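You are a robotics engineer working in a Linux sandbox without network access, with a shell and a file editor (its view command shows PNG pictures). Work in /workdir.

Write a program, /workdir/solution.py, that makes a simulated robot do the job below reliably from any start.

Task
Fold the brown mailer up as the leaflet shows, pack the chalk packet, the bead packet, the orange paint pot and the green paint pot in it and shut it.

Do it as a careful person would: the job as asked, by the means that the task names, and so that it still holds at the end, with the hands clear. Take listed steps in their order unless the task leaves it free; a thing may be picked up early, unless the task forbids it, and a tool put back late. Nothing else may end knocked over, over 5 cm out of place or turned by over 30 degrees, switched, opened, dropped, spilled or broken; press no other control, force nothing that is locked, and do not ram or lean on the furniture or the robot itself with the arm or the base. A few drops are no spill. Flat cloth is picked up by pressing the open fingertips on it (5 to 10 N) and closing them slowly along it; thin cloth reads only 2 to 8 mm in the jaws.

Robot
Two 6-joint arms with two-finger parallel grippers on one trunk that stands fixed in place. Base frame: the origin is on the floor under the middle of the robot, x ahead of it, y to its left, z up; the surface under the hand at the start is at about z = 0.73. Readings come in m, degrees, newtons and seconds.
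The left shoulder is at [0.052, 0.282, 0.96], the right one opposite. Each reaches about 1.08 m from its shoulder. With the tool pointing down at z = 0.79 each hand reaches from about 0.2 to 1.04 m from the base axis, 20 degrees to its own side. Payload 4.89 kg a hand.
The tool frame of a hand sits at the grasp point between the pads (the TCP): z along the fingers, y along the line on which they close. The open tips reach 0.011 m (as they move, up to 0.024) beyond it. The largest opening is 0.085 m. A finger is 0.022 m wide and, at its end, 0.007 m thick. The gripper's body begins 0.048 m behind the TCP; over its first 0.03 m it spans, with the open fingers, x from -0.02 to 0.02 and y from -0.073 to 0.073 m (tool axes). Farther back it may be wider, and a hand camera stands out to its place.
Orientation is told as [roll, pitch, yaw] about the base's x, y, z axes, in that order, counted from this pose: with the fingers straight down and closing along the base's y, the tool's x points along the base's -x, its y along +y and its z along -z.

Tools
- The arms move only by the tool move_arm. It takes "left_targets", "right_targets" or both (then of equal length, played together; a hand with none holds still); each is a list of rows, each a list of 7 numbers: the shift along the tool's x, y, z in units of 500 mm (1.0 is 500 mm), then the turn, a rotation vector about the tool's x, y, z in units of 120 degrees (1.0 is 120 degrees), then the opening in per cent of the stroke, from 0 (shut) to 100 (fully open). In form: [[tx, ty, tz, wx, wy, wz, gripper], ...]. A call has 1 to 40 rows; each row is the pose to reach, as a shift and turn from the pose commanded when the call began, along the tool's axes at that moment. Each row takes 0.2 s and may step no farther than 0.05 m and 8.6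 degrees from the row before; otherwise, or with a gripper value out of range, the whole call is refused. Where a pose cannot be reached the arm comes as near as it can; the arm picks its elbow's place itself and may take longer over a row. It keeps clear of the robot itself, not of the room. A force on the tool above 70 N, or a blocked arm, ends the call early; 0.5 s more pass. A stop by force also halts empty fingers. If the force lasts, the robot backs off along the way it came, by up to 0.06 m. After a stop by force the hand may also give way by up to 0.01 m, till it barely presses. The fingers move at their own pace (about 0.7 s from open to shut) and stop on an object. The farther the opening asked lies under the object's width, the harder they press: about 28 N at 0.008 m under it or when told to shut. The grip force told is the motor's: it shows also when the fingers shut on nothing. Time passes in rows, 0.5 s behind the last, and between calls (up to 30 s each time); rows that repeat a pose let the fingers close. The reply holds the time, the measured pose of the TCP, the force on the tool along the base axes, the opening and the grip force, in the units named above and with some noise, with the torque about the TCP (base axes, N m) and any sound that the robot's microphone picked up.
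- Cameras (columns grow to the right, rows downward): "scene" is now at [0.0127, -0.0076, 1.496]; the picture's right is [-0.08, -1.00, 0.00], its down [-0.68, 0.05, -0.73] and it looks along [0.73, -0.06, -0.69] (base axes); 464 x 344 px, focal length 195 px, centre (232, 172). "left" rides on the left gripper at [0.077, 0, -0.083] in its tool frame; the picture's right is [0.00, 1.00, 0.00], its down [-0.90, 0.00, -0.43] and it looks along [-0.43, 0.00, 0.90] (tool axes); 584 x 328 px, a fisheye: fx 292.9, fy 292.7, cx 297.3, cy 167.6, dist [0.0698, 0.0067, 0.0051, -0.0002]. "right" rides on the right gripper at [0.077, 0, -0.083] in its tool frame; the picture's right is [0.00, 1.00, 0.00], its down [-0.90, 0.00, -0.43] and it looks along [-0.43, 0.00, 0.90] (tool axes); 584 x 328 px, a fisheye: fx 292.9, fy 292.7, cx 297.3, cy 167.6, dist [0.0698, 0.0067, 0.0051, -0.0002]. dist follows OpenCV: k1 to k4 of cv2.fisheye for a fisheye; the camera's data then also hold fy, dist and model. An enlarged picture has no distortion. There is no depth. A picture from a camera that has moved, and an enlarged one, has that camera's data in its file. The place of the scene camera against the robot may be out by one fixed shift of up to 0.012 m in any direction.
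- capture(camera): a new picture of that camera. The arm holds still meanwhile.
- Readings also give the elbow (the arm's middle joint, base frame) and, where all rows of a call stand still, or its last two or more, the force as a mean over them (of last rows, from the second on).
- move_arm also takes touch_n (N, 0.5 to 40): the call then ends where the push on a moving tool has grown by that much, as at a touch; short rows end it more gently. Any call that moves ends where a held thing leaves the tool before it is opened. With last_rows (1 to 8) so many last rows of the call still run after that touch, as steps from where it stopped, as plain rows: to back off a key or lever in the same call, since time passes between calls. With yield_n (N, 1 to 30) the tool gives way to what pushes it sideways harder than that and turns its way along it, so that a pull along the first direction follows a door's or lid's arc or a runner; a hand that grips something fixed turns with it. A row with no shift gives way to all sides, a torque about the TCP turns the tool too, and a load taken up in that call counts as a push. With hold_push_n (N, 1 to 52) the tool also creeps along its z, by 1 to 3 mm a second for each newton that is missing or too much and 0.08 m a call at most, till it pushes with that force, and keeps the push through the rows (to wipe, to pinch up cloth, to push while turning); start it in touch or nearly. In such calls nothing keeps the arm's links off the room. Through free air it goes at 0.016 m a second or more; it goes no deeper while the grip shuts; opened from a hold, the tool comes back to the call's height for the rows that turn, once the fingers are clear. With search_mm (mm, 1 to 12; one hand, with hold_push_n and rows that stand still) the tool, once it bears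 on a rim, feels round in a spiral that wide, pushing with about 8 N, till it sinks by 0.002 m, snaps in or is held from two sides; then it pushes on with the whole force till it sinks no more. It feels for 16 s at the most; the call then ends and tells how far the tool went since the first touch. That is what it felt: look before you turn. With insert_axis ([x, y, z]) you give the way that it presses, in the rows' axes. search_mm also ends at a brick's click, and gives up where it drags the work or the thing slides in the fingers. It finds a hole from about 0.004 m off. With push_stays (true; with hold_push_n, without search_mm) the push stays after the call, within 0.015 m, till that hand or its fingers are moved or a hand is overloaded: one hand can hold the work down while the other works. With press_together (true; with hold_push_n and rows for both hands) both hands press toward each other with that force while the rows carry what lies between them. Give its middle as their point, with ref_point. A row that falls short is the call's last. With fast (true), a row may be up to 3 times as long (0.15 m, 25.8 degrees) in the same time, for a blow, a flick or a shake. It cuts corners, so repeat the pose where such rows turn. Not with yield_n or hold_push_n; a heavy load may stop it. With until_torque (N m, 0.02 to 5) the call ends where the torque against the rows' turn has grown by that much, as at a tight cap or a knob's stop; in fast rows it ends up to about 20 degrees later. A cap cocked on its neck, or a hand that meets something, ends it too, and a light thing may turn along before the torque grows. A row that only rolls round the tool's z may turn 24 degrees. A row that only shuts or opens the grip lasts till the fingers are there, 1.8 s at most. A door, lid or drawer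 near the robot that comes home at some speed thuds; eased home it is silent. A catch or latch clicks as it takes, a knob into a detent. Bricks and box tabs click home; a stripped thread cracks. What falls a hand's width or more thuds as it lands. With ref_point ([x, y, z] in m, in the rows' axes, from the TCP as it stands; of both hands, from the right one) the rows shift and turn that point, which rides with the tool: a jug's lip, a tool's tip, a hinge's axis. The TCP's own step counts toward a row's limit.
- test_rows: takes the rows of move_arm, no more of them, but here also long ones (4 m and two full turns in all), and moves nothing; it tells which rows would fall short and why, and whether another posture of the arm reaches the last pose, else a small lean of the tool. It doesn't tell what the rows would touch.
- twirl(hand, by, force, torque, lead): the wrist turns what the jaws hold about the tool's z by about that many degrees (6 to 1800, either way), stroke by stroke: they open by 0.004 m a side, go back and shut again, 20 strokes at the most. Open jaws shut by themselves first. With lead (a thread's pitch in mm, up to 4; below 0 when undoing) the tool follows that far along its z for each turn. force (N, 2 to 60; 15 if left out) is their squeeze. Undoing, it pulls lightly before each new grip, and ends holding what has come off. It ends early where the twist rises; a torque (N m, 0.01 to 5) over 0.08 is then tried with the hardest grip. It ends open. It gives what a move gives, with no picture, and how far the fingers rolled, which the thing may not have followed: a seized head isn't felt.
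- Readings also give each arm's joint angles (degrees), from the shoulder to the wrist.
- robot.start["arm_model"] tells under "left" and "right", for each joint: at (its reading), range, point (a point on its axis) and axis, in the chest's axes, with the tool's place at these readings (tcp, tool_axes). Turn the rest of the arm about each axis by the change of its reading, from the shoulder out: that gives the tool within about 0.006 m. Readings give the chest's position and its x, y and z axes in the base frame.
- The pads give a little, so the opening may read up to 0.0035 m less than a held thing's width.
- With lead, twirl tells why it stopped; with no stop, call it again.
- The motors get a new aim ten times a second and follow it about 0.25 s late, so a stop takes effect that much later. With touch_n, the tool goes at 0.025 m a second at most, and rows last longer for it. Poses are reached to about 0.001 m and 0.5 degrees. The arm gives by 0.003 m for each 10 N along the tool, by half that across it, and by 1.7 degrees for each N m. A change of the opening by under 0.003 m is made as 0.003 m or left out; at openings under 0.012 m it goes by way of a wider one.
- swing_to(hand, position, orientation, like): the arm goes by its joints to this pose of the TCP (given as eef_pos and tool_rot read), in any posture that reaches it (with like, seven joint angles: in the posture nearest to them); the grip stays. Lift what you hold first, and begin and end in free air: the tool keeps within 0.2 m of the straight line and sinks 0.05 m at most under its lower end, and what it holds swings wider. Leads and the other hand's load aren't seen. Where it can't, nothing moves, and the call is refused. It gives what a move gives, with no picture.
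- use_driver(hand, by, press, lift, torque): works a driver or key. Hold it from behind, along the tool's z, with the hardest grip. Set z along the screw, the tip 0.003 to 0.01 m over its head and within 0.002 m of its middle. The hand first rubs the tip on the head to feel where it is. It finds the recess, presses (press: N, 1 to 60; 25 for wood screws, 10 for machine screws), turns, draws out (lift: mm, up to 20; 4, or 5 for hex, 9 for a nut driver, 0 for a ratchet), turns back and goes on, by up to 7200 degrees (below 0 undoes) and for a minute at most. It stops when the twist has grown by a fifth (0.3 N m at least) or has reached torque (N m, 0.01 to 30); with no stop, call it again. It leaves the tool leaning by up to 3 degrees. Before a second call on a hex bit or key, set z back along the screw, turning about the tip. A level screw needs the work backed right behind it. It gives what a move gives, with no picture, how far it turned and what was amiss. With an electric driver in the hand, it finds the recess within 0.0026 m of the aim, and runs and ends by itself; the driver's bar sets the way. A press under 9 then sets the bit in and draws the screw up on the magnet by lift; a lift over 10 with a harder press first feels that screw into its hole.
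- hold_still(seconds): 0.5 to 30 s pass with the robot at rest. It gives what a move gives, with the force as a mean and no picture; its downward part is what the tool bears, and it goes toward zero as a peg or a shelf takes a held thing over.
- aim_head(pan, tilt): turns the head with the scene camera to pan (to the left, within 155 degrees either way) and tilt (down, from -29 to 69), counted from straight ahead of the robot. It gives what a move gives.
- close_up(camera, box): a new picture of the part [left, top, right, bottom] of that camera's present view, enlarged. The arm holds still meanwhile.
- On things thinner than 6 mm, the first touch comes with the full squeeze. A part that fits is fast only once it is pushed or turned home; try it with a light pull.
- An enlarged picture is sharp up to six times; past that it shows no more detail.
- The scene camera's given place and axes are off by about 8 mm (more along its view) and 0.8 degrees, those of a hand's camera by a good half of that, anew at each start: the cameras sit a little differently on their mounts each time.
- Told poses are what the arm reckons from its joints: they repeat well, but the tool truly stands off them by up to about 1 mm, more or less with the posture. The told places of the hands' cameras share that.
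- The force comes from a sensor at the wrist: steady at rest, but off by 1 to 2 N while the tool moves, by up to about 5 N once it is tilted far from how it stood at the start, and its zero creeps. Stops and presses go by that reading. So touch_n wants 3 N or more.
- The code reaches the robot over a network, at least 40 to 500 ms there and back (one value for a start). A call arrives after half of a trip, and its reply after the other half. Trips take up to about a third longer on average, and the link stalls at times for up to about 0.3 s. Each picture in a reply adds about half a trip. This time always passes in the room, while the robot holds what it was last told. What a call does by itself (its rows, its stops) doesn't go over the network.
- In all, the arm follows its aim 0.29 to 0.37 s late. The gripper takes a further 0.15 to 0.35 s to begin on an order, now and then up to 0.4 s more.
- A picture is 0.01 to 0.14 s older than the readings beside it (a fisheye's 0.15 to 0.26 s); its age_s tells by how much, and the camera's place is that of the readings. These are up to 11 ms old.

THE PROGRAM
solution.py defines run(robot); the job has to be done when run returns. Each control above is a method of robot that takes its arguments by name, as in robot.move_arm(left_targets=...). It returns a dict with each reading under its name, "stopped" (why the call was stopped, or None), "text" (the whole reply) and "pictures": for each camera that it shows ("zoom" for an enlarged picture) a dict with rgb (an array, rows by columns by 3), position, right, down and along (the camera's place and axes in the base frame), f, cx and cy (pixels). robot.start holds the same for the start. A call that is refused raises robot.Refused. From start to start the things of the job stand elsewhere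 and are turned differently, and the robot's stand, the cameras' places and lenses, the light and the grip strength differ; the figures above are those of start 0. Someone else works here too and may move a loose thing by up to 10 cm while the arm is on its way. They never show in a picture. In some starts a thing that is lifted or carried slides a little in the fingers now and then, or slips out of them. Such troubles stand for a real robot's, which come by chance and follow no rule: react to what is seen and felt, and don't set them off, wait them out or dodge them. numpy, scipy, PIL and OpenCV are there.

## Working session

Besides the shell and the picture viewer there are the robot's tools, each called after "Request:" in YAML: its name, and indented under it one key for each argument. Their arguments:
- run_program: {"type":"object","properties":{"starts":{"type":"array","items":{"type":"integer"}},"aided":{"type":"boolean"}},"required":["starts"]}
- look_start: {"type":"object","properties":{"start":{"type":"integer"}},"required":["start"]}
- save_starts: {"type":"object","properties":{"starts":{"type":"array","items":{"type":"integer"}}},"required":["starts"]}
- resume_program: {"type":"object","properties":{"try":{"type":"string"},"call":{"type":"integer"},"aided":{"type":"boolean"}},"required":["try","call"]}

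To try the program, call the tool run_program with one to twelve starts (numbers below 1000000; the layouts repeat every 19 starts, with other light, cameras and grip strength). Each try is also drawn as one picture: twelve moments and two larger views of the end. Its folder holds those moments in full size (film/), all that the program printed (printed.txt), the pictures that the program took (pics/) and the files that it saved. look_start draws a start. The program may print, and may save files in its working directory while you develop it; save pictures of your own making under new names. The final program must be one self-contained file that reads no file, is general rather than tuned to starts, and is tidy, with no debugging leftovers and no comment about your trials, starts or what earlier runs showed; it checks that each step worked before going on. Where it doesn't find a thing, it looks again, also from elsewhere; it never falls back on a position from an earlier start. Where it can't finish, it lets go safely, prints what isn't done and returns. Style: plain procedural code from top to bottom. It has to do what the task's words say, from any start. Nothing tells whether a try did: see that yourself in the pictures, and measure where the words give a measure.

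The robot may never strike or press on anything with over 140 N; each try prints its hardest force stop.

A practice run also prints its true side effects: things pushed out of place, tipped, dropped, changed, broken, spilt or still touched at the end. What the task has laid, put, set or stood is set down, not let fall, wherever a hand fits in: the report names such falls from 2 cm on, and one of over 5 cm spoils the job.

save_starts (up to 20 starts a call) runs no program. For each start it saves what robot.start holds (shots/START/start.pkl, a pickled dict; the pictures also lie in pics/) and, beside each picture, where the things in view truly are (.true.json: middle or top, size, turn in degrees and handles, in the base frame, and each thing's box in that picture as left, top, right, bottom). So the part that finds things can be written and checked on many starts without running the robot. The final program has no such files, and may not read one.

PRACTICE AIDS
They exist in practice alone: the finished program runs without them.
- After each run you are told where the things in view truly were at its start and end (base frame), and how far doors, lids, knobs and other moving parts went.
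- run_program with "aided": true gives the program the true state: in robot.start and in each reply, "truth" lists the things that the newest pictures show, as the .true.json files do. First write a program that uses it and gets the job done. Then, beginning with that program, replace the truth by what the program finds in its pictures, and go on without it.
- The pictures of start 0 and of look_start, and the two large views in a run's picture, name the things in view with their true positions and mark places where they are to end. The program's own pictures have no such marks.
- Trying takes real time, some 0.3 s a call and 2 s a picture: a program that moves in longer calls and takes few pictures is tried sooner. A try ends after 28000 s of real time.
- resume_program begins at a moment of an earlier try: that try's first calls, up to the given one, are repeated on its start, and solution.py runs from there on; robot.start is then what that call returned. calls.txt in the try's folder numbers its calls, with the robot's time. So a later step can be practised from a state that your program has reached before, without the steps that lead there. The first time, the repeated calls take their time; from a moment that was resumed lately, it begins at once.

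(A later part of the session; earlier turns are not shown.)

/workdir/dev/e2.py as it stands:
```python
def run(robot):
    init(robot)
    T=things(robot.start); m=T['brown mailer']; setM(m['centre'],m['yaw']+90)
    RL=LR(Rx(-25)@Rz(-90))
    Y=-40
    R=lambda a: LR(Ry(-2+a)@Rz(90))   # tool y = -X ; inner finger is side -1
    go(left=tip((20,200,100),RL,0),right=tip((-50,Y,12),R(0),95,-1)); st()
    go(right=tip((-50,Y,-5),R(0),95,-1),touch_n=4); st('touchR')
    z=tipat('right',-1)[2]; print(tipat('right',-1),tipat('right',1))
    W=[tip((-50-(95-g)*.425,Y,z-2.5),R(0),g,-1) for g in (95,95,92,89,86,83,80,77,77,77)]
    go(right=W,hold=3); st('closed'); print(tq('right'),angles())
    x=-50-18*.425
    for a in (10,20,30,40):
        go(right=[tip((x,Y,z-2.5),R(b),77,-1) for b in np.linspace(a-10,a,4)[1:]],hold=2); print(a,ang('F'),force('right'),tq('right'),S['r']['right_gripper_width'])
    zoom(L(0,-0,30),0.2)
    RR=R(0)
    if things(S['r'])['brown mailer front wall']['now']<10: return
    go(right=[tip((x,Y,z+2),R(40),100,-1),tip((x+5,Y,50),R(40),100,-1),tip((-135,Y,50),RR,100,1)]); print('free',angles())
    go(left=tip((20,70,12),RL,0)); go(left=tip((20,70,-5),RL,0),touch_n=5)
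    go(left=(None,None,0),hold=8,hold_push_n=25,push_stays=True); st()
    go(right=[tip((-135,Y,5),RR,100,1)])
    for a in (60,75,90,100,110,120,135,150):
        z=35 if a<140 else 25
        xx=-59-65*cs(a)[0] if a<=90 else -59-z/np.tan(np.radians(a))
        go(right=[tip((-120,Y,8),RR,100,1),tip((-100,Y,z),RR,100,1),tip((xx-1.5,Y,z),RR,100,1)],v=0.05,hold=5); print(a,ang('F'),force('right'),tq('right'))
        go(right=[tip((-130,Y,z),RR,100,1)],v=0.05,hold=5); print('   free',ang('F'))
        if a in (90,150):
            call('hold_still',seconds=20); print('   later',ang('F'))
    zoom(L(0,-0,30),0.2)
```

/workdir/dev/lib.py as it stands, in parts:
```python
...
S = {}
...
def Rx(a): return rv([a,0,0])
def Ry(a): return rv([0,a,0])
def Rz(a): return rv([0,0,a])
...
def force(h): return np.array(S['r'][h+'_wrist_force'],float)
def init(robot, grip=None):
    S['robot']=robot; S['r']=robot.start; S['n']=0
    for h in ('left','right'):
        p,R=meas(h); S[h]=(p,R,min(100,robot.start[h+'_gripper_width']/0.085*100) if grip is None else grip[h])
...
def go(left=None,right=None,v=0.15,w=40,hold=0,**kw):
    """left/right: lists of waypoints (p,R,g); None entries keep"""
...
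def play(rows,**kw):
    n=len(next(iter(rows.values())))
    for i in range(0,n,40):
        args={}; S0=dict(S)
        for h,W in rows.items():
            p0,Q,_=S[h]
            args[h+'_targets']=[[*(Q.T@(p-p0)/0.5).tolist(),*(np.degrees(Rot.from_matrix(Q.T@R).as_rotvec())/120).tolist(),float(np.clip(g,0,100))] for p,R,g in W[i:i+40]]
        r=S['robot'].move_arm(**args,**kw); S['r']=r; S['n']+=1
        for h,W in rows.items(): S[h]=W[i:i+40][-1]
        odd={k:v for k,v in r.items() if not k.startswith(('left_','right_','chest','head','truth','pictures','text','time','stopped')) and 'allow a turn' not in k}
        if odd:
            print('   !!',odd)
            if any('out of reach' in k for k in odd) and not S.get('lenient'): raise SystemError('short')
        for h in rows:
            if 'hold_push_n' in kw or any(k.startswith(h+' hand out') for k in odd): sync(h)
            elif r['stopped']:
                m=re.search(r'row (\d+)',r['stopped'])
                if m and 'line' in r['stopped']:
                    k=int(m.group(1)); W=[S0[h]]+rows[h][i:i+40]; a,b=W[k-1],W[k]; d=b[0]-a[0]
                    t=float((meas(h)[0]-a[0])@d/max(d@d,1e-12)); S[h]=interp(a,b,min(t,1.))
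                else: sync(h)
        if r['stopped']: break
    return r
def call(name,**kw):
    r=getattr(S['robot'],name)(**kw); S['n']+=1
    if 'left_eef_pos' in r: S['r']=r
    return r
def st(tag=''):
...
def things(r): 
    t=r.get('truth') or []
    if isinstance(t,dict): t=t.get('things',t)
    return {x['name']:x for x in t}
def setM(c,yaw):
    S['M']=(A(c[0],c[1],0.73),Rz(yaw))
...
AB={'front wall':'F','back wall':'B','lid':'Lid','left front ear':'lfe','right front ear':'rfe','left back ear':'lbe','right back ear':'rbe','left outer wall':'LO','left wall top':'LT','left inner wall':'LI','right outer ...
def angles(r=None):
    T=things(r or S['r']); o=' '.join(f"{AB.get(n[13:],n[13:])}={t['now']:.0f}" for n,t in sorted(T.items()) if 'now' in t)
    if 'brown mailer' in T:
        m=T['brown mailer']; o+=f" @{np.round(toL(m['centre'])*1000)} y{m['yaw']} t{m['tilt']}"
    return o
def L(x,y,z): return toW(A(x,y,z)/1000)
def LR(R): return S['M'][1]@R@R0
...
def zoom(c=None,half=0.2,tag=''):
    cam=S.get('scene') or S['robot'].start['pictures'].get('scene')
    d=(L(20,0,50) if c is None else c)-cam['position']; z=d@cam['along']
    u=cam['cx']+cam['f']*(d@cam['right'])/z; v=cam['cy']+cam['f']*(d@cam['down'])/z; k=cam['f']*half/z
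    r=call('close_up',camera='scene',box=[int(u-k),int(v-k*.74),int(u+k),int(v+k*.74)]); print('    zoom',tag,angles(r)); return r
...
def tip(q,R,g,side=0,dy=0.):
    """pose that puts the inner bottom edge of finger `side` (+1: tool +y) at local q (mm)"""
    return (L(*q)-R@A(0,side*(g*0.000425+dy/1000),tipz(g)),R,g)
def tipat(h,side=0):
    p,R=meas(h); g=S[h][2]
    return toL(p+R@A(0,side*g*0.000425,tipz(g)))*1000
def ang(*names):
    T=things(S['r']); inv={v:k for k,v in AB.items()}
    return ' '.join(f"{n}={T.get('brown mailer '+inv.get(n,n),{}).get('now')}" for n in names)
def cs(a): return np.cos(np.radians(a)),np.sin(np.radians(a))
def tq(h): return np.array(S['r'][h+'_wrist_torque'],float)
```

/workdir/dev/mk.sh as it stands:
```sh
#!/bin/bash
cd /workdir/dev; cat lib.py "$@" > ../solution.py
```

Request:
run_program:
  starts: [17]
  aided: true

```text
start 17: the program ran to its end; ended at 17 s after 8 calls; force stops 0; side effects: kit is still touched; picture: runs/010_start17/film.png
truly, at the start (base frame, m): brown mailer middle [0.696, 0.162, 0.731], turned -93.0 degrees; chalk packet middle [0.723, -0.224, 0.744], turned 45.0 degrees; brown mailer inside top [0.7, 0.162, 0.733], turned -93.0 degrees; bead packet middle [0.774, -0.173, 0.745], turned 45.0 degrees; orange paint pot middle [0.799, -0.299, 0.746], turned 45.0 degrees; green paint pot middle [0.85, -0.249, 0.746], turned 45.0 degrees; brown mailer front wall middle [0.605, 0.167, 0.731], turned to 0.0 degrees (shut 90.0, open 0.0); brown mailer left front ear middle [0.613, 0.281, 0.731], turned to -0.0 degrees (shut 90.0, open 0.0); brown mailer right front ear middle [0.599, 0.054, 0.731], turned to -0.0 degrees (shut 90.0, open 0.0); brown mailer left outer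 wall middle [0.704, 0.285, 0.731], turned to -0.0 degrees (shut 90.0, open 0.0); brown mailer left wall top middle [0.706, 0.321, 0.731], turned to 0.0 degrees (shut 90.0, open 0.0); brown mailer right outer wall middle [0.689, 0.039, 0.731], turned to -0.0 degrees (shut 90.0, open 0.0); brown mailer left inner wall middle [0.708, 0.356, 0.731], turned to 0.0 degrees (shut 90.0, open 0.0); brown mailer back wall middle [0.788, 0.156, 0.731], turned to -0.0 degrees (shut 90.0, open 0.0); brown mailer right wall top middle [0.687, 0.003, 0.731], turned to 0.0 degrees (shut 90.0, open 0.0); brown mailer left back ear middle [0.793, 0.27, 0.731], turned to 0.0 degrees (shut 90.0, open 0.0)
truly, at the end (base frame, m): brown mailer middle [0.694, 0.162, 0.731], turned -94.0 degrees; chalk packet middle [0.723, -0.224, 0.744], turned 45.0 degrees; brown mailer inside top [0.698, 0.162, 0.733], turned -94.0 degrees; bead packet middle [0.774, -0.173, 0.745], turned 45.0 degrees; orange paint pot middle [0.799, -0.299, 0.746], turned 45.0 degrees; green paint pot middle [0.85, -0.249, 0.746], turned 45.0 degrees; brown mailer front wall middle [0.603, 0.168, 0.732], turned to 1.1 degrees (shut 90.0, open 0.0); brown mailer right front ear middle [0.597, 0.054, 0.732], turned to 0.0 degrees (shut 90.0, open 0.0); brown mailer right outer wall middle [0.686, 0.039, 0.731], turned to 0.0 degrees (shut 90.0, open 0.0); brown mailer left inner wall middle [0.706, 0.357, 0.732], turned to -0.0 degrees (shut 90.0, open 0.0); brown mailer left wall top middle [0.704, 0.321, 0.732], turned to 0.0 degrees (shut 90.0, open 0.0); brown mailer right wall top middle [0.684, 0.003, 0.732], turned to -0.0 degrees (shut 90.0, open 0.0); brown mailer left outer wall middle [0.701, 0.286, 0.732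], turned to 0.0 degrees (shut 90.0, open 0.0); brown mailer left front ear middle [0.611, 0.281, 0.732], turned to -0.0 degrees (shut 90.0, open 0.0); brown mailer back wall middle [0.785, 0.157, 0.732], turned to -0.0 degrees (shut 90.0, open 0.0); brown mailer left back ear middle [0.791, 0.27, 0.732], turned to 0.0 degrees (shut 90.0, open 0.0)
truly, parts that move: brown mailer front wall turns from 90 (shut) to 0 (open) degrees: 0 at the start, 0 to 1.1 on the way, 1.1 at the end; brown mailer left front ear turns from 90 (shut) to 0 (open) degrees: -0 at the start, -0 to -0 on the way, -0 at the end; brown mailer right front ear turns from 90 (shut) to 0 (open) degrees: -0 at the start, -0 to -0 on the way, 0 at the end; brown mailer left outer wall turns from 90 (shut) to 0 (open) degrees: -0 at the start, -0 to 0.1 on the way, 0 at the end; brown mailer left wall top turns from 90 (shut) to 0 (open) degrees: 0 at the start, 0 to 0 on the way, 0 at the end; brown mailer right outer wall turns from 90 (shut) to 0 (open) degrees: -0 at the start, -0 to -0 on the way, 0 at the end; brown mailer left inner wall turns from 90 (shut) to 0 (open) degrees: 0 at the start, 0 to 0 on the way, -0 at the end; brown mailer back wall turns from 90 (shut) to 0 (open) degrees: -0 at the start, -0 to -0 on the way, -0 at the end
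[1]  t=4.0 | L [ 20.  209.8 121.5] e=[ 0.  -0.3 -0.3] F=[ 0.6 -0.4 -0.6] w=0.0 | R [-90.9 -39.1  22.7] e=[-0.1  0.9 -0.2] F=[-0.1 -0.5  0.5] w=82.1
[2] touchR t=5.5 | L [ 20.  209.7 121.6] e=[-0.1 -0.4 -0.2] F=[ 0.2 -1.  -1. ] w=0.0 | R [-90.4 -39.8  13.4] e=[0.3 0.2 0. ] F=[ 0.1 -0.1  1.5] w=82.5 STOP stopped in row 1 (right hand): the force on the tool changed by as muc
[-49.6804 -39.859    2.4254] [-130.3859  -39.7182   -0.2519]
[3] closed t=9.7 | L [ 19.8 209.7 121.7] e=[-0.3 -0.4 -0.1] F=[ 0.4 -0.8 -0.4] w=0.0 | R [-91.4 -39.4  18.4] e=[-0.4  0.6  2.6] F=[-2.3  1.1  7.6] w=67.1
[-0.07  0.01 -0.02] F=0 lbe=0 lfe=-0 LI=-0 LO=0 LT=-0 rfe=0 RI=-0 RO=0 RT=-0 @[0. 0. 1.] y-94.0 t0
10 F=1.1 [-0.4  0.1  2.6] [-0.07 -0.01  0.  ] 0.0656
20 F=1.1 [3.3 0.7 6.1] [-0.07 -0.08  0.02] 0.0664
30 F=1.1 [3.  0.2 5. ] [-0.05 -0.04  0.03] 0.0664
40 F=1.1 [3.5 1.  5.1] [-0.11  0.02  0.09] 0.0664
    zoom  B=-0 F=1 lbe=0 lfe=-0 LI=-0 LO=0 LT=0 rfe=0 RO=0 RT=-0 @[-2. -0.  1.] y-94.0 t0
```

```bash
cd /workdir/dev; python3 - <<'E'
s=open('e2.py').read()
s=s.replace("z-2.5","z-7").replace("(95,95,92,89,86,83,80,77,77,77)","(95,95,92,89,86,83,80,77,74,74,74)").replace("x=-50-18*.425","x=-50-21*.425").replace("R(b),77","R(b),74")
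s=s.replace("for a in (10,20,30,40):","for a0,a in zip((0,3,6,10,15,20,30),(3,6,10,15,20,30,40)):").replace("np.linspace(a-10,a,4)","np.linspace(a0,a,4)")
s=s.replace("force('right'),tq('right'),S['r']['right_gripper_width'])","force('right'),tq('right'),S['r']['right_gripper_width'],S['r']['right_finger_force'],tipat('right',-1))")
open('e2.py','w').write(s)
E
./mk.sh e2.py
```

```text
(no output)
```

Request:
run_program:
  starts: [17]
  aided: true

```text
start 17: the program ran to its end; ended at 23 s after 11 calls; force stops 0; side effects: kit is still touched; picture: runs/011_start17/film.png
truly, at the start (base frame, m): brown mailer middle [0.696, 0.162, 0.731], turned -93.0 degrees; chalk packet middle [0.723, -0.224, 0.744], turned 45.0 degrees; brown mailer inside top [0.7, 0.162, 0.733], turned -93.0 degrees; bead packet middle [0.774, -0.173, 0.745], turned 45.0 degrees; orange paint pot middle [0.799, -0.299, 0.746], turned 45.0 degrees; green paint pot middle [0.85, -0.249, 0.746], turned 45.0 degrees; brown mailer front wall middle [0.605, 0.167, 0.731], turned to 0.0 degrees (shut 90.0, open 0.0); brown mailer left front ear middle [0.613, 0.281, 0.731], turned to -0.0 degrees (shut 90.0, open 0.0); brown mailer right front ear middle [0.599, 0.054, 0.731], turned to -0.0 degrees (shut 90.0, open 0.0); brown mailer left outer wall middle [0.704, 0.285, 0.731], turned to -0.0 degrees (shut 90.0, open 0.0); brown mailer left wall top middle [0.706, 0.321, 0.731], turned to 0.0 degrees (shut 90.0, open 0.0); brown mailer right outer wall middle [0.689, 0.039, 0.731], turned to -0.0 degrees (shut 90.0, open 0.0); brown mailer left inner wall middle [0.708, 0.356, 0.731], turned to 0.0 degrees (shut 90.0, open 0.0); brown mailer back wall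 middle [0.788, 0.156, 0.731], turned to -0.0 degrees (shut 90.0, open 0.0); brown mailer right wall top middle [0.687, 0.003, 0.731], turned to 0.0 degrees (shut 90.0, open 0.0); brown mailer left back ear middle [0.793, 0.27, 0.731], turned to 0.0 degrees (shut 90.0, open 0.0)
truly, at the end (base frame, m): brown mailer middle [0.693, 0.162, 0.732], turned -94.0 degrees; chalk packet middle [0.723, -0.224, 0.744], turned 45.0 degrees; brown mailer inside top [0.697, 0.162, 0.733], turned -94.0 degrees; bead packet middle [0.774, -0.173, 0.745], turned 45.0 degrees; orange paint pot middle [0.799, -0.299, 0.746], turned 45.0 degrees; green paint pot middle [0.85, -0.249, 0.746], turned 45.0 degrees; brown mailer front wall middle [0.602, 0.168, 0.732], turned to 0.1 degrees (shut 90.0, open 0.0); brown mailer right front ear middle [0.596, 0.055, 0.732], turned to 0.0 degrees (shut 90.0, open 0.0); brown mailer right outer wall middle [0.685, 0.039, 0.732], turned to 0.1 degrees (shut 90.0, open 0.0); brown mailer left inner wall middle [0.706, 0.357, 0.732], turned to -0.0 degrees (shut 90.0, open 0.0); brown mailer left wall top middle [0.704, 0.321, 0.732], turned to -0.0 degrees (shut 90.0, open 0.0); brown mailer right wall top middle [0.683, 0.003, 0.732], turned to -0.0 degrees (shut 90.0, open 0.0); brown mailer left outer wall middle [0.701, 0.286, 0.732], turned to 0.0 degrees (shut 90.0, open 0.0); brown mailer left front ear middle [0.611, 0.282, 0.732], turned to 0.2 degrees (shut 90.0, open 0.0); brown mailer back wall middle [0.785, 0.156, 0.732], turned to -0.0 degrees (shut 90.0, open 0.0); brown mailer left back ear middle [0.791, 0.27, 0.732], turned to 0.1 degrees (shut 90.0, open 0.0)
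truly, parts that move: brown mailer front wall turns from 90 (shut) to 0 (open) degrees: 0 at the start, 0 to 13 on the way, 0.1 at the end; brown mailer left front ear turns from 90 (shut) to 0 (open) degrees: -0 at the start, -0 to 0.2 on the way, 0.2 at the end; brown mailer right front ear turns from 90 (shut) to 0 (open) degrees: -0 at the start, -0 to -0 on the way, 0 at the end; brown mailer left outer wall turns from 90 (shut) to 0 (open) degrees: -0 at the start, -0 to 0.1 on the way, 0 at the end; brown mailer left wall top turns from 90 (shut) to 0 (open) degrees: 0 at the start, -0.1 to 0 on the way, -0 at the end; brown mailer right outer wall turns from 90 (shut) to 0 (open) degrees: -0 at the start, -0 to 0.1 on the way, 0.1 at the end; brown mailer left inner wall turns from 90 (shut) to 0 (open) degrees: 0 at the start, 0 to 0 on the way, -0 at the end; brown mailer back wall turns from 90 (shut) to 0 (open) degrees: -0 at the start, -0 to -0 on the way, -0 at the end
[1]  t=4.0 | L [ 20.  209.8 121.5] e=[ 0.  -0.3 -0.3] F=[ 0.6 -0.4 -0.6] w=0.0 | R [-90.9 -39.1  22.7] e=[-0.1  0.9 -0.2] F=[-0.1 -0.5  0.5] w=82.1
[2] touchR t=5.5 | L [ 20.  209.7 121.6] e=[-0.1 -0.4 -0.2] F=[ 0.2 -1.  -1. ] w=0.0 | R [-90.4 -39.8  13.4] e=[0.3 0.2 0. ] F=[ 0.1 -0.1  1.5] w=82.5 STOP stopped in row 1 (right hand): the force on the tool changed by as muc
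[-49.6804 -39.859    2.4254] [-130.3859  -39.7182   -0.2519]
[3] closed t=10.2 | L [ 19.7 209.7 121.9] e=[-0.4 -0.4  0.1] F=[ 0.1  0.4 -0.8] w=0.0 | R [-90.7 -39.   18.8] e=[0.3 1.  6.7] F=[-1.8 -0.3 14.2] w=64.5
[0.   0.16 0.  ] F=0 lbe=0 lfe=0 LI=-0 LO=0 LT=-0 rfe=0 RI=-0 RO=0 RT=-0 @[3. 0. 2.] y-94.0 t0
3 F=1.6 [-2.5 -0.5 11.2] [-0.08 -0.48 -0.03] 0.064 6.1 [-58.178  -38.8714   1.9419]
6 F=4.6 [-0.6 -1.7 12.9] [-0.05 -0.52 -0.02] 0.0649 7.6 [-57.9145 -38.7647   2.1105]
10 F=8.3 [-1.7 -0.4 12.6] [-0.12 -0.45 -0.02] 0.0649 7.3 [-57.7685 -38.6397   1.9335]
15 F=13.0 [-0.7 -0.6 12.3] [-0.13 -0.49  0.01] 0.0651 8.4 [-57.5564 -38.6968   1.871 ]
20 F=0.1 [ 0.2 -0.1  3.7] [-0.18  0.01  0.01] 0.0631 0.1 [-57.7047 -39.777   -1.4432]
30 F=0.1 [2.3 0.2 5.6] [-0.11 -0.05  0.05] 0.0636 0.1 [-58.0104 -39.4995  -3.285 ]
40 F=0.1 [3.7 0.5 5.2] [-0.14  0.02  0.09] 0.064 0.0 [-57.5863 -39.1644  -4.0154]
    zoom  B=-0 F=0 lbe=0 lfe=0 LI=-0 LO=0 LT=-0 rfe=0 RO=0 RT=-0 @[-3. -0.  2.] y-94.0 t0
```

```bash
cd /workdir/dev; cat > e2.py <<'E'
def now(n): 
    inv={v:k for k,v in AB.items()}
    return things(S['r']).get('brown mailer '+inv.get(n,n),{}).get('now')
def run(robot):
    init(robot)
    T=things(robot.start); m=T['brown mailer']; setM(m['centre'],m['yaw']+90)
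    RL=LR(Rx(-30)@Rz(-90)); RR=LR(Rz(0))
    Y=-25
    go(left=tip((-10,0,12),RL,0),right=tip((-145,Y,10),RR,0)); st()
    go(right=tip((-145,Y,-5),RR,0),touch_n=4); st('touchR')
    zr=tipat('right')[2]
    go(right=tip((-145,Y,zr+.2),RR,0),hold=2)
    go(left=tip((-10,0,-5),RL,0),touch_n=5)
    go(left=(None,None,0),hold=10,hold_push_n=35,push_stays=True); st()
    for x in np.arange(-136,-129.9,1):
        go(right=tip((x,Y,zr+.2),RR,0),hold=1); print(x,tipat('right'),force('right'))
        if force('right')[0]<-7: break
    W=[tip((x+65*(1-cs(b)[0]),Y,zr+.2+65*cs(b)[1]),RR,0) for b in np.linspace(0,45,10)[1:]]
    go(right=W,v=0.05,hold=1); print(tipat('right'),force('right'),angles())
    if now('F')<10:
        RR=LR(Ry(-6)@Rx(0)@Rz(90)); Y=-50
        go(right=[tip((-133,Y,46),RR,100,1),tip((-133,Y,5),RR,100,1)]);go(right=tip((-133,Y,-5),RR,100,1),touch_n=4)
        zr=tipat('right',1)[2]; st()
        go(left=(None,None,0),hold=10,hold_push_n=35,push_stays=True); st()
        for x in np.arange(-124,-116,1):
            go(right=tip((x,Y,zr+.2),RR,100,1),hold=1); print(x,tipat('right',1),force('right'))
            if force('right')[0]<-7: break
        W=[tip((x+65*(1-cs(b)[0]),Y,zr+.2+65*cs(b)[1]),RR,100,1) for b in np.linspace(0,45,10)[1:]]
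        go(right=W,v=0.05,hold=1); print(tipat('right',1),force('right'),angles())
    if now('F')<10: return
    RR=LR(np.eye(3)); Y=-50
    go(right=[tip((-150,Y,60),RR,0),tip((-150,Y,5),RR,0)],v=0.08,hold=2); print('free',ang('F','rfe'))
    for a in (60,75,90,100,110,120,135,150):
        z=48 if a<125 else 30
        xx=-59-65*cs(a)[0] if a<=90 else -59-z/np.tan(np.radians(a))
        go(right=[tip((-130,Y,8),RR,0),tip((-110,Y,z),RR,0),tip((xx-12.5,Y,z),RR,0)],v=0.05,hold=5); print(a,ang('F'),force('right'),tipat('right'))
        go(right=[tip((-140,Y,z),RR,0)],v=0.05,hold=5); print('   free',ang('F'),force('right'))
        if a in (90,150):
            call('hold_still',seconds=20); print('   later',ang('F'))
    zoom(L(0,-0,30),0.2)
E
./mk.sh e2.py
```

```text
(no output)
```

Request:
run_program:
  starts: [17]
  aided: true

```text
start 17: the program ran to its end; ended at 43 s after 24 calls; force stops 0; side effects: kit is still touched; picture: runs/012_start17/film.png
truly, at the start (base frame, m): brown mailer middle [0.696, 0.162, 0.731], turned -93.0 degrees; chalk packet middle [0.723, -0.224, 0.744], turned 45.0 degrees; brown mailer inside top [0.7, 0.162, 0.733], turned -93.0 degrees; bead packet middle [0.774, -0.173, 0.745], turned 45.0 degrees; orange paint pot middle [0.799, -0.299, 0.746], turned 45.0 degrees; green paint pot middle [0.85, -0.249, 0.746], turned 45.0 degrees; brown mailer front wall middle [0.605, 0.167, 0.731], turned to 0.0 degrees (shut 90.0, open 0.0); brown mailer left front ear middle [0.613, 0.281, 0.731], turned to -0.0 degrees (shut 90.0, open 0.0); brown mailer right front ear middle [0.599, 0.054, 0.731], turned to -0.0 degrees (shut 90.0, open 0.0); brown mailer left outer wall middle [0.704, 0.285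, 0.731], turned to -0.0 degrees (shut 90.0, open 0.0); brown mailer left wall top middle [0.706, 0.321, 0.731], turned to 0.0 degrees (shut 90.0, open 0.0); brown mailer right outer wall middle [0.689, 0.039, 0.731], turned to -0.0 degrees (shut 90.0, open 0.0); brown mailer left inner wall middle [0.708, 0.356, 0.731], turned to 0.0 degrees (shut 90.0, open 0.0); brown mailer back wall middle [0.788, 0.156, 0.731], turned to -0.0 degrees (shut 90.0, open 0.0); brown mailer right wall top middle [0.687, 0.003, 0.731], turned to 0.0 degrees (shut 90.0, open 0.0); brown mailer left back ear middle [0.793, 0.27, 0.731], turned to 0.0 degrees (shut 90.0, open 0.0)
truly, at the end (base frame, m): brown mailer middle [0.699, 0.157, 0.731], turned -93.0 degrees; chalk packet middle [0.723, -0.224, 0.744], turned 45.0 degrees; brown mailer inside top [0.703, 0.157, 0.733], turned -93.0 degrees; bead packet middle [0.774, -0.173, 0.745], turned 45.0 degrees; orange paint pot middle [0.799, -0.299, 0.746], turned 45.0 degrees; green paint pot middle [0.85, -0.249, 0.746], turned 45.0 degrees; brown mailer front wall middle [0.608, 0.162, 0.732], turned to 0.1 degrees (shut 90.0, open 0.0); brown mailer right front ear middle [0.603, 0.049, 0.732], turned to 0.0 degrees (shut 90.0, open 0.0); brown mailer back wall middle [0.791, 0.152, 0.731], turned to 0.0 degrees (shut 90.0, open 0.0); brown mailer right outer wall middle [0.692, 0.034, 0.732], turned to 0.0 degrees (shut 90.0, open 0.0); brown mailer left outer wall middle [0.706, 0.28, 0.732], turned to 0.1 degrees (shut 90.0, open 0.0); brown mailer left front ear middle [0.615, 0.276, 0.732], turned to 0.0 degrees (shut 90.0, open 0.0); brown mailer right wall top middle [0.69, -0.002, 0.732], turned to -0.0 degrees (shut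 90.0, open 0.0); brown mailer left back ear middle [0.796, 0.266, 0.732], turned to 0.1 degrees (shut 90.0, open 0.0); brown mailer left wall top middle [0.708, 0.316, 0.732], turned to -0.0 degrees (shut 90.0, open 0.0); brown mailer right back ear middle [0.783, 0.039, 0.732], turned to 0.0 degrees (shut 90.0, open 0.0)
truly, parts that move: brown mailer front wall turns from 90 (shut) to 0 (open) degrees: 0 at the start, 0 to 0.4 on the way, 0.1 at the end; brown mailer left front ear turns from 90 (shut) to 0 (open) degrees: -0 at the start, -0 to -0 on the way, 0 at the end; brown mailer right front ear turns from 90 (shut) to 0 (open) degrees: -0 at the start, -0 to -0 on the way, 0 at the end; brown mailer left outer wall turns from 90 (shut) to 0 (open) degrees: -0 at the start, -0 to 0.1 on the way, 0.1 at the end; brown mailer left wall top turns from 90 (shut) to 0 (open) degrees: 0 at the start, 0 to 0 on the way, -0 at the end; brown mailer right outer wall turns from 90 (shut) to 0 (open) degrees: -0 at the start, -0 to -0 on the way, 0 at the end; brown mailer left inner wall turns from 90 (shut) to 0 (open) degrees: 0 at the start, 0 to 0 on the way, 0 at the end; brown mailer back wall turns from 90 (shut) to 0 (open) degrees: -0 at the start, -0 to -0 on the way, 0 at the end
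[1]  t=4.0 | L [-10.2  11.9  32.5] e=[-0.2 -0.1 -0.3] F=[ 0.7 -0.5 -0.2] w=0.0 | R [-145.4  -24.7   34.5] e=[-0.4  0.3  0.5] F=[ 0.  -0.4  0.6] w=0.0
[2] touchR t=5.6 | L [-10.2  11.8  32.7] e=[-0.2 -0.2 -0.1] F=[ 0.5 -0.9 -0.6] w=0.0 | R [-145.   -24.7   24. ] e=[0.  0.3 0. ] F=[-0.1  0.   0.5] w=0.0 STOP stopped in row 1 (right hand): the force on the tool changed by as muc
[5]  t=11.2 | L [-8.6  8.2 27.9] e=[0. 0. 0.] F=[-4.8 11.9 33.5] w=0.0 | R [-145.5  -24.3   24.2] e=[-0.5  0.7 -0. ] F=[-0.5 -0.2  0.1] w=0.0
-136.0 [-136.858   -24.3356   -0.1999] [-0.4  0.5  0.4]
-135.0 [-135.1394  -24.6461    0.4001] [-0.1  0.1  0.3]
-134.0 [-134.8345  -24.7302   -0.0999] [-0.1  0.   0.3]
-133.0 [-133.4207  -24.9565    0.4001] [ 0.3  0.4 -0.1]
-132.0 [-132.6951  -24.3574    0.0003] [-1.6  0.   1.3]
-131.0 [-132.5321  -24.4049    0.0004] [-4.5  0.8  1.5]
-130.0 [-132.2586  -24.6891    0.0006] [-6.4  0.6  2.4]
[-111.3829  -25.1034   45.8001] [-0.4  0.6 -0.3] B=0 F=0 lbe=0 lfe=0 LO=0 LT=-0 rbe=0 rfe=0 RO=0 RT=-0 @[ 3. -4.  1.] y-93.0 t0
[15]  t=28.2 | L [-7.9  7.  28.2] e=[ 0.7 -1.2  0.3] F=[-3.4  9.7 34.9] w=0.0 | R [-91.7 -49.6  15.4] e=[0.2 0.4 0. ] F=[-0.5 -0.4  0.9] w=85.1 STOP stopped in row 1 (right hand): the force on the tool changed by as muc
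[16]  t=31.2 | L [-7.9  6.9 28.2] e=[0. 0. 0.] F=[-3.   9.5 34.9] w=0.0 | R [-91.8 -49.6  15.5] e=[0.1 0.4 0.1] F=[-0.7 -0.5  0.4] w=85.1
-124 [-124.2611  -49.7165    0.6896] [-0.7 -0.1 -0.6]
-123 [-122.5635  -49.6276    0.3896] [-0.5  0.4  0. ]
-122 [-122.0328  -50.2006    0.9896] [-0.9  0.  -0.3]
-121 [-120.7293  -50.2324    0.4896] [-0.9 -0.1 -0.5]
-120 [-120.2562  -49.7069    0.4896] [-2.3  0.5  0.2]
-119 [-120.0726  -49.8961    0.5614] [-4.8  0.6 -0.5]
-118 [-119.8207  -49.9801    0.7052] [-7.1  0.  -0.4]
[-98.7438 -49.3806  46.1896] [-0.7 -0.4 -0.7] B=0 F=0 lbe=0 lfe=0 LO=0 LT=-0 rbe=0 rfe=0 RO=0 RT=-0 @[ 3. -5.  1.] y-93.0 t0
```

```bash
cd /workdir/dev; cat >> lib.py <<'E'
def now(n): 
    inv={v:k for k,v in AB.items()}
    return things(S['r']).get('brown mailer '+inv.get(n,n),{}).get('now')
E
cat > e2.py <<'E'
def run(robot):
    init(robot)
    T=things(robot.start); m=T['brown mailer']; setM(m['centre'],m['yaw']+90)
    RL=LR(Rx(-30)@Rz(-90)); RR=LR(Ry(-4)@Rz(90)); Y=-35
    go(left=tip((10,-5,12),RL,0),right=tip((-133,Y,10),RR,100,1))
    go(right=tip((-133,Y,-5),RR,100,1),touch_n=4)
    zr=tipat('right',1)[2]
    go(left=tip((10,-5,-5),RL,0),touch_n=5); zl=tipat('left')[2]
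    go(left=tip((10,-5,zl-16),RL,0),v=0.03,hold=2); st()
    for x in np.arange(-122,-110,2):
        go(right=tip((x,Y,zr-.3),RR,100,1),hold=1); print(x,tipat('right',1),force('right'))
        if force('right')[0]<-14: break
    for a0,a in zip((0,5,10,15,20,30),(5,10,15,20,30,45)):
        W=[tip((x+65*(1-cs(b)[0]),Y,zr-.3+65*cs(b)[1]),RR,100,1) for b in np.linspace(a0,a,3)[1:]]
        go(right=W,v=0.05,hold=0); print(a,tipat('right',1),force('right'),now('F'),tq('right'))
    if now('F')<10: return
    RR=LR(np.eye(3)); Y=-50
    go(right=[tip((-150,Y,60),RR,0),tip((-150,Y,5),RR,0)],v=0.08,hold=2); print('free',ang('F','rfe'))
    for a in (60,75,90,100,110,120,135,150):
        z=48 if a<125 else 30
        xx=-59-65*cs(a)[0] if a<=90 else -59-z/np.tan(np.radians(a))
        go(right=[tip((-130,Y,8),RR,0),tip((-110,Y,z),RR,0),tip((xx-10,Y,z),RR,0)],v=0.05,hold=5); print(a,ang('F'),force('right'),tipat('right'))
        go(right=[tip((-140,Y,z),RR,0)],v=0.05,hold=5); print('   free',ang('F'))
        if a in (90,150):
            call('hold_still',seconds=20); print('   later',ang('F'))
    zoom(L(0,-0,30),0.2)
E
./mk.sh e2.py
```

```text
(no output)
```

Request:
run_program:
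  starts: [17]
  aided: true

```text
start 17: the program ran to its end; ended at 25 s after 16 calls; force stops 1, the hardest at 70 N; side effects: kit is still touched; picture: runs/013_start17/film.png
truly, at the start (base frame, m): brown mailer middle [0.696, 0.162, 0.731], turned -93.0 degrees; chalk packet middle [0.723, -0.224, 0.744], turned 45.0 degrees; brown mailer inside top [0.7, 0.162, 0.733], turned -93.0 degrees; bead packet middle [0.774, -0.173, 0.745], turned 45.0 degrees; orange paint pot middle [0.799, -0.299, 0.746], turned 45.0 degrees; green paint pot middle [0.85, -0.249, 0.746], turned 45.0 degrees; brown mailer front wall middle [0.605, 0.167, 0.731], turned to 0.0 degrees (shut 90.0, open 0.0); brown mailer left front ear middle [0.613, 0.281, 0.731], turned to -0.0 degrees (shut 90.0, open 0.0); brown mailer right front ear middle [0.599, 0.054, 0.731], turned to -0.0 degrees (shut 90.0, open 0.0); brown mailer left outer wall middle [0.704, 0.285, 0.731], turned to -0.0 degrees (shut 90.0, open 0.0); brown mailer left wall top middle [0.706, 0.321, 0.731], turned to 0.0 degrees (shut 90.0, open 0.0); brown mailer right outer wall middle [0.689, 0.039, 0.731], turned to -0.0 degrees (shut 90.0, open 0.0); brown mailer left inner wall middle [0.708, 0.356, 0.731], turned to 0.0 degrees (shut 90.0, open 0.0); brown mailer back wall middle [0.788, 0.156, 0.731], turned to -0.0 degrees (shut 90.0, open 0.0); brown mailer right wall top middle [0.687, 0.003, 0.731], turned to 0.0 degrees (shut 90.0, open 0.0); brown mailer left back ear middle [0.793, 0.27, 0.731], turned to 0.0 degrees (shut 90.0, open 0.0)
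truly, at the end (base frame, m): brown mailer middle [0.706, 0.163, 0.731], turned -93.0 degrees; chalk packet middle [0.723, -0.224, 0.744], turned 45.0 degrees; brown mailer inside top [0.71, 0.163, 0.733], turned -93.0 degrees; bead packet middle [0.774, -0.173, 0.745], turned 45.0 degrees; orange paint pot middle [0.799, -0.299, 0.746], turned 45.0 degrees; green paint pot middle [0.85, -0.249, 0.746], turned 45.0 degrees; brown mailer front wall middle [0.615, 0.167, 0.732], turned to 1.1 degrees (shut 90.0, open 0.0); brown mailer back wall middle [0.798, 0.159, 0.731], turned to -0.0 degrees (shut 90.0, open 0.0); brown mailer right front ear middle [0.611, 0.053, 0.732], turned to 0.2 degrees (shut 90.0, open 0.0); brown mailer left outer wall middle [0.712, 0.286, 0.732], turned to 0.0 degrees (shut 90.0, open 0.0); brown mailer right outer wall middle [0.701, 0.039, 0.732], turned to 0.0 degrees (shut 90.0, open 0.0); brown mailer left back ear middle [0.801, 0.272, 0.732], turned to 0.0 degrees (shut 90.0, open 0.0); brown mailer left front ear middle [0.621, 0.28, 0.732], turned to 0.0 degrees (shut 90.0, open 0.0); brown mailer right wall top middle [0.699, 0.004, 0.732], turned to -0.0 degrees (shut 90.0, open 0.0); brown mailer right back ear middle [0.791, 0.045, 0.732], turned to 0.2 degrees (shut 90.0, open 0.0); brown mailer left wall top middle [0.713, 0.322, 0.732], turned to -0.0 degrees (shut 90.0, open 0.0)
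truly, parts that move: brown mailer front wall turns from 90 (shut) to 0 (open) degrees: 0 at the start, 0 to 1.1 on the way, 1.1 at the end; brown mailer left front ear turns from 90 (shut) to 0 (open) degrees: -0 at the start, -0 to -0 on the way, 0 at the end; brown mailer right front ear turns from 90 (shut) to 0 (open) degrees: -0 at the start, -0 to 0.2 on the way, 0.2 at the end; brown mailer left outer wall turns from 90 (shut) to 0 (open) degrees: -0 at the start, -0 to 0.3 on the way, 0 at the end; brown mailer left wall top turns from 90 (shut) to 0 (open) degrees: 0 at the start, -0.1 to 0 on the way, -0 at the end; brown mailer right outer wall turns from 90 (shut) to 0 (open) degrees: -0 at the start, -0 to 0.4 on the way, 0 at the end; brown mailer left inner wall turns from 90 (shut) to 0 (open) degrees: 0 at the start, 0 to 0 on the way, 0 at the end; brown mailer back wall turns from 90 (shut) to 0 (open) degrees: -0 at the start, -0 to -0 on the way, -0 at the end
[4]  t=8.7 | L [ 9.9  7.2 28. ] e=[-0.1  0.2 15.4] F=[-10.3   0.1  36.6] w=0.0 | R [-92.6 -35.2  14.7] e=[-1.2 -0.1  0.7] F=[-0.7  0.  -0.1] w=85.1
-122 [-123.0979  -35.2603    0.0622] [-5.1 -1.8  0.3]
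-120 [-122.134   -35.0084   -0.0652] [-6.1 -2.3  1.1]
-118 [-120.7496  -35.0623   -0.0924] [-8.2 -0.3 -0.1]
-116 [-120.0248  -34.5942   -0.1469] [-11.5  -2.2   1.6]
   !! {'stops so far': '1, the hardest at 70 N'}
-114 [-118.4296  -34.983    -0.074 ] [ 0.9 -0.5  1.5]
   !! {'stops so far': '1, the hardest at 70 N'}
-112 [-113.5802  -34.4556    0.0075] [-3.1 -0.2  1.2]
   !! {'stops so far': '1, the hardest at 70 N'}
5 [-113.5109  -34.8549    5.1621] [-0.7 -0.1 -0.5] 1.1 [ 0.01 -0.1   0.  ]
   !! {'stops so far': '1, the hardest at 70 N'}
10 [-112.4965  -35.1021   11.2621] [-0.4  0.5 -0.9] 1.1 [-0.07 -0.07 -0.02]
   !! {'stops so far': '1, the hardest at 70 N'}
15 [-111.2982  -35.015    16.5622] [-0.5 -0.3 -0.1] 1.1 [ 0.04 -0.08 -0.02]
   !! {'stops so far': '1, the hardest at 70 N'}
20 [-109.7037  -35.3551   21.6348] [-0.3  0.2 -0.3] 1.1 [-0.03 -0.05 -0.01]
   !! {'stops so far': '1, the hardest at 70 N'}
30 [-104.9207  -34.9042   31.8348] [-0.7 -0.2 -0.3] 1.1 [ 0.01 -0.11  0.  ]
   !! {'stops so far': '1, the hardest at 70 N'}
45 [-95.4813 -35.4109  45.6348] [-0.7 -0.5 -0.3] 1.1 [ 0.04 -0.1  -0.01]
```

```bash
cd /workdir/dev; sed -i "s/and 'allow a turn' not in k}/and 'allow a turn' not in k and 'stops so far' not in k}\n        if r['stopped'] and 'as much as was asked' not in r['stopped']: print('   !!STOP',r['stopped'])/" lib.py
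cat > e2.py <<'E'
def run(robot):
    init(robot)
    T=things(robot.start); m=T['brown mailer']; setM(m['centre'],m['yaw']+90)
    RL=LR(Rx(-30)@Rz(-90)); RR=LR(Ry(-3)@Rz(90)); Y=-35
    go(left=tip((10,-5,12),RL,0),right=tip((-133,Y,10),RR,100,1))
    go(right=tip((-133,Y,-5),RR,100,1),touch_n=4)
    zr=tipat('right',1)[2]
    go(left=tip((10,-5,-5),RL,0),touch_n=5); zl=tipat('left')[2]
    go(left=tip((6,-5,zl-12),RL,0),v=0.03,hold=2); st(); print(angles())
    for x in np.arange(-124,-114,1.5):
        go(right=tip((x,Y,zr-.3),RR,100,1),hold=1); print(x,tipat('right',1),force('right'),force('left'))
        if force('right')[0]<-6: break
    go(right=[tip((x,Y,zr+4),RR,100,1),tip((x-5,Y,zr+3),RR,100,1),tip((x-5,Y,zr-.5),RR,100,1)],v=0.015,hold=1); print(now('F'))
    go(right=tip((x+.5,Y,zr-.5),RR,100,1),v=0.02,hold=1); print(tipat('right',1),force('right'),now('F'))
    for a0,a in zip((0,5,10,15,20,30),(5,10,15,20,30,45)):
        W=[tip((x+.5+65*(1-cs(b)[0]),Y,zr-.3+63*cs(b)[1]),RR,100,1) for b in np.linspace(a0,a,3)[1:]]
        go(right=W,v=0.05,hold=0); print(a,tipat('right',1),force('right'),now('F'),tq('right'))
    if now('F')<10: return
    RR=LR(np.eye(3)); Y=-50
    go(right=[tip((-150,Y,60),RR,0),tip((-150,Y,5),RR,0)],v=0.08,hold=2); print('free',ang('F','rfe'))
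    for a in (60,75,90,100,110,120,135,150):
        z=48 if a<125 else 30
        xx=-59-65*cs(a)[0] if a<=90 else -59-z/np.tan(np.radians(a))
        go(right=[tip((-130,Y,8),RR,0),tip((-110,Y,z),RR,0),tip((xx-10,Y,z),RR,0)],v=0.05,hold=5); print(a,ang('F'),force('right'),tipat('right'))
        go(right=[tip((-140,Y,z),RR,0)],v=0.05,hold=5); print('   free',ang('F'))
        if a in (90,150):
            call('hold_still',seconds=20); print('   later',ang('F'))
    zoom(L(0,-0,30),0.2)
E
./mk.sh e2.py
```

```text
(no output)
```

Request:
run_program:
  starts: [17]
  aided: true

```text
start 17: the program ran to its end; ended at 137 s after 36 calls; force stops 0; side effects: kit is still touched; picture: runs/014_start17/film.png
truly, at the start (base frame, m): brown mailer middle [0.696, 0.162, 0.731], turned -93.0 degrees; chalk packet middle [0.723, -0.224, 0.744], turned 45.0 degrees; brown mailer inside top [0.7, 0.162, 0.733], turned -93.0 degrees; bead packet middle [0.774, -0.173, 0.745], turned 45.0 degrees; orange paint pot middle [0.799, -0.299, 0.746], turned 45.0 degrees; green paint pot middle [0.85, -0.249, 0.746], turned 45.0 degrees; brown mailer front wall middle [0.605, 0.167, 0.731], turned to 0.0 degrees (shut 90.0, open 0.0); brown mailer left front ear middle [0.613, 0.281, 0.731], turned to -0.0 degrees (shut 90.0, open 0.0); brown mailer right front ear middle [0.599, 0.054, 0.731], turned to -0.0 degrees (shut 90.0, open 0.0); brown mailer left outer wall middle [0.704, 0.285, 0.731], turned to -0.0 degrees (shut 90.0, open 0.0); brown mailer left wall top middle [0.706, 0.321, 0.731], turned to 0.0 degrees (shut 90.0, open 0.0); brown mailer right outer wall middle [0.689, 0.039, 0.731], turned to -0.0 degrees (shut 90.0, open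 0.0); brown mailer left inner wall middle [0.708, 0.356, 0.731], turned to 0.0 degrees (shut 90.0, open 0.0); brown mailer back wall middle [0.788, 0.156, 0.731], turned to -0.0 degrees (shut 90.0, open 0.0); brown mailer right wall top middle [0.687, 0.003, 0.731], turned to 0.0 degrees (shut 90.0, open 0.0); brown mailer left back ear middle [0.793, 0.27, 0.731], turned to 0.0 degrees (shut 90.0, open 0.0)
truly, at the end (base frame, m): brown mailer middle [0.723, 0.176, 0.731], turned -71.0 degrees; chalk packet middle [0.723, -0.224, 0.744], turned 45.0 degrees; brown mailer inside top [0.726, 0.177, 0.733], turned -71.0 degrees; bead packet middle [0.774, -0.173, 0.745], turned 45.0 degrees; orange paint pot middle [0.799, -0.299, 0.746], turned 45.0 degrees; green paint pot middle [0.85, -0.249, 0.746], turned 45.0 degrees; brown mailer front wall middle [0.651, 0.152, 0.759], turned to 59.6 degrees (shut 90.0, open 0.0); brown mailer back wall middle [0.81, 0.205, 0.731], turned to -0.0 degrees (shut 90.0, open 0.0); brown mailer right front ear middle [0.688, 0.044, 0.758], turned to -0.0 degrees (shut 90.0, open 0.0); brown mailer right outer wall middle [0.762, 0.059, 0.732], turned to 0.1 degrees (shut 90.0, open 0.0); brown mailer left front ear middle [0.616, 0.26, 0.758], turned to -0.0 degrees (shut 90.0, open 0.0); brown mailer left outer wall middle [0.683, 0.293, 0.732], turned to 0.1 degrees (shut 90.0, open 0.0); brown mailer right back ear middle [0.844, 0.097, 0.732], turned to 0.2 degrees (shut 90.0, open 0.0); brown mailer left back ear middle [0.772, 0.312, 0.732], turned to 0.3 degrees (shut 90.0, open 0.0); brown mailer right wall top middle [0.773, 0.025, 0.732], turned to -0.1 degrees (shut 90.0, open 0.0); brown mailer left wall top middle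 [0.672, 0.327, 0.732], turned to -0.0 degrees (shut 90.0, open 0.0)
truly, parts that move: brown mailer front wall turns from 90 (shut) to 0 (open) degrees: 0 at the start, 0 to 105.8 on the way, 59.6 at the end; brown mailer left front ear turns from 90 (shut) to 0 (open) degrees: -0 at the start, -0 to -0 on the way, -0 at the end; brown mailer right front ear turns from 90 (shut) to 0 (open) degrees: -0 at the start, -0 to -0 on the way, -0 at the end; brown mailer left outer wall turns from 90 (shut) to 0 (open) degrees: -0 at the start, -0 to 0.2 on the way, 0.1 at the end; brown mailer left wall top turns from 90 (shut) to 0 (open) degrees: 0 at the start, -0.1 to 0 on the way, -0 at the end; brown mailer right outer wall turns from 90 (shut) to 0 (open) degrees: -0 at the start, -0 to 0.3 on the way, 0.1 at the end; brown mailer left inner wall turns from 90 (shut) to 0 (open) degrees: 0 at the start, 0 to 0 on the way, 0 at the end; brown mailer back wall turns from 90 (shut) to 0 (open) degrees: -0 at the start, -0 to -0 on the way, -0 at the end
[4]  t=8.9 | L [ 9.6  6.6 28. ] e=[ 3.5 -0.6 11.5] F=[ 3.9 -0.5 23.6] w=0.0 | R [-91.7 -34.7  13.3] e=[-0.6  0.3  0.2] F=[-0.7 -0.1 -0.1] w=85.1
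B=0 F=0 lbe=0 lfe=0 LO=0 LT=-0 rbe=0 rfe=0 RO=0 RT=-0 @[0. 0. 1.] y-94.0 t0
-124.0 [-124.5541  -34.9484   -0.0092] [-0.6  0.   0.4] [ 4.  -0.3 23.8]
-122.5 [-123.1455  -35.0749    0.0908] [-2.1  0.3  0.1] [ 3.9 -0.3 23.6]
-121.0 [-122.9865  -35.0912    0.137 ] [-4.9  0.7  1.3] [ 4.1 -0.1 23.5]
-119.5 [-122.9143  -35.1552    0.0102] [-8.1 -1.7  0.5] [ 4.4 -0.2 23.2]
1.1
[-122.9581  -34.5867   -0.2166] [-8.4  1.4  0.8] 1.0
5 [-122.741   -34.4763    4.1102] [-8.6  1.3 -1.6] 4.9 [ 0.04  0.01 -0.09]
10 [-121.9264  -34.734    10.0102] [-8.8  1.  -1.2] 9.9 [ 0.02  0.01 -0.07]
15 [-120.8175  -34.8762   14.9102] [-8.5  1.6 -1.8] 14.3 [ 0.02 -0.02 -0.11]
20 [-119.4138  -35.0718   20.3102] [-10.   -1.6  -1. ] 19.4 [-0.02  0.03  0.02]
30 [-114.5604  -34.9152   30.9567] [-9.5 -0.9  0.4] 29.7 [-0.01  0.1   0.  ]
45 [-103.7434  -35.0224   44.8567] [-7.5 -1.2  2. ] 45.3 [-0.03  0.14  0.03]
free F=18.1 rfe=0.0
60 F=59.2 [-5.4 -0.2  1.9] [-104.1664  -49.7553   48.8004]
   free F=28.1
75 F=75.7 [-3.5  0.5  1.5] [-86.9747 -49.4175  49.7   ]
   free F=37.9
90 F=91.5 [-3.9  0.   1.4] [-69.9613 -50.0677  49.4002]
   free F=46.7
   later F=46.7
100 F=101.2 [-3.9  0.9  0.8] [-61.9933 -50.0067  48.1003]
   free F=52.9
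110 F=105.3 [-12.2  -0.9   3.7] [-56.111  -49.7715  48.6025]
   free F=57.3
120 F=105.8 [-13.9  -0.9   6.9] [-46.5397 -48.9701  49.7025]
   free F=59.6
135 F=100.6 [-11.3  -1.3   6.4] [-43.0398 -49.1494  32.5014]
   free F=59.6
150 F=95.0 [-14.1  -1.7   6.6] [-21.6272 -49.6274  32.1018]
   free F=59.6
   later F=59.6
    zoom  B=-0 F=60 lbe=0 lfe=-0 LO=0 LT=-0 rbe=0 rfe=-0 RO=0 RT=-0 @[26. 15.  1.] y-71.0 t0
```

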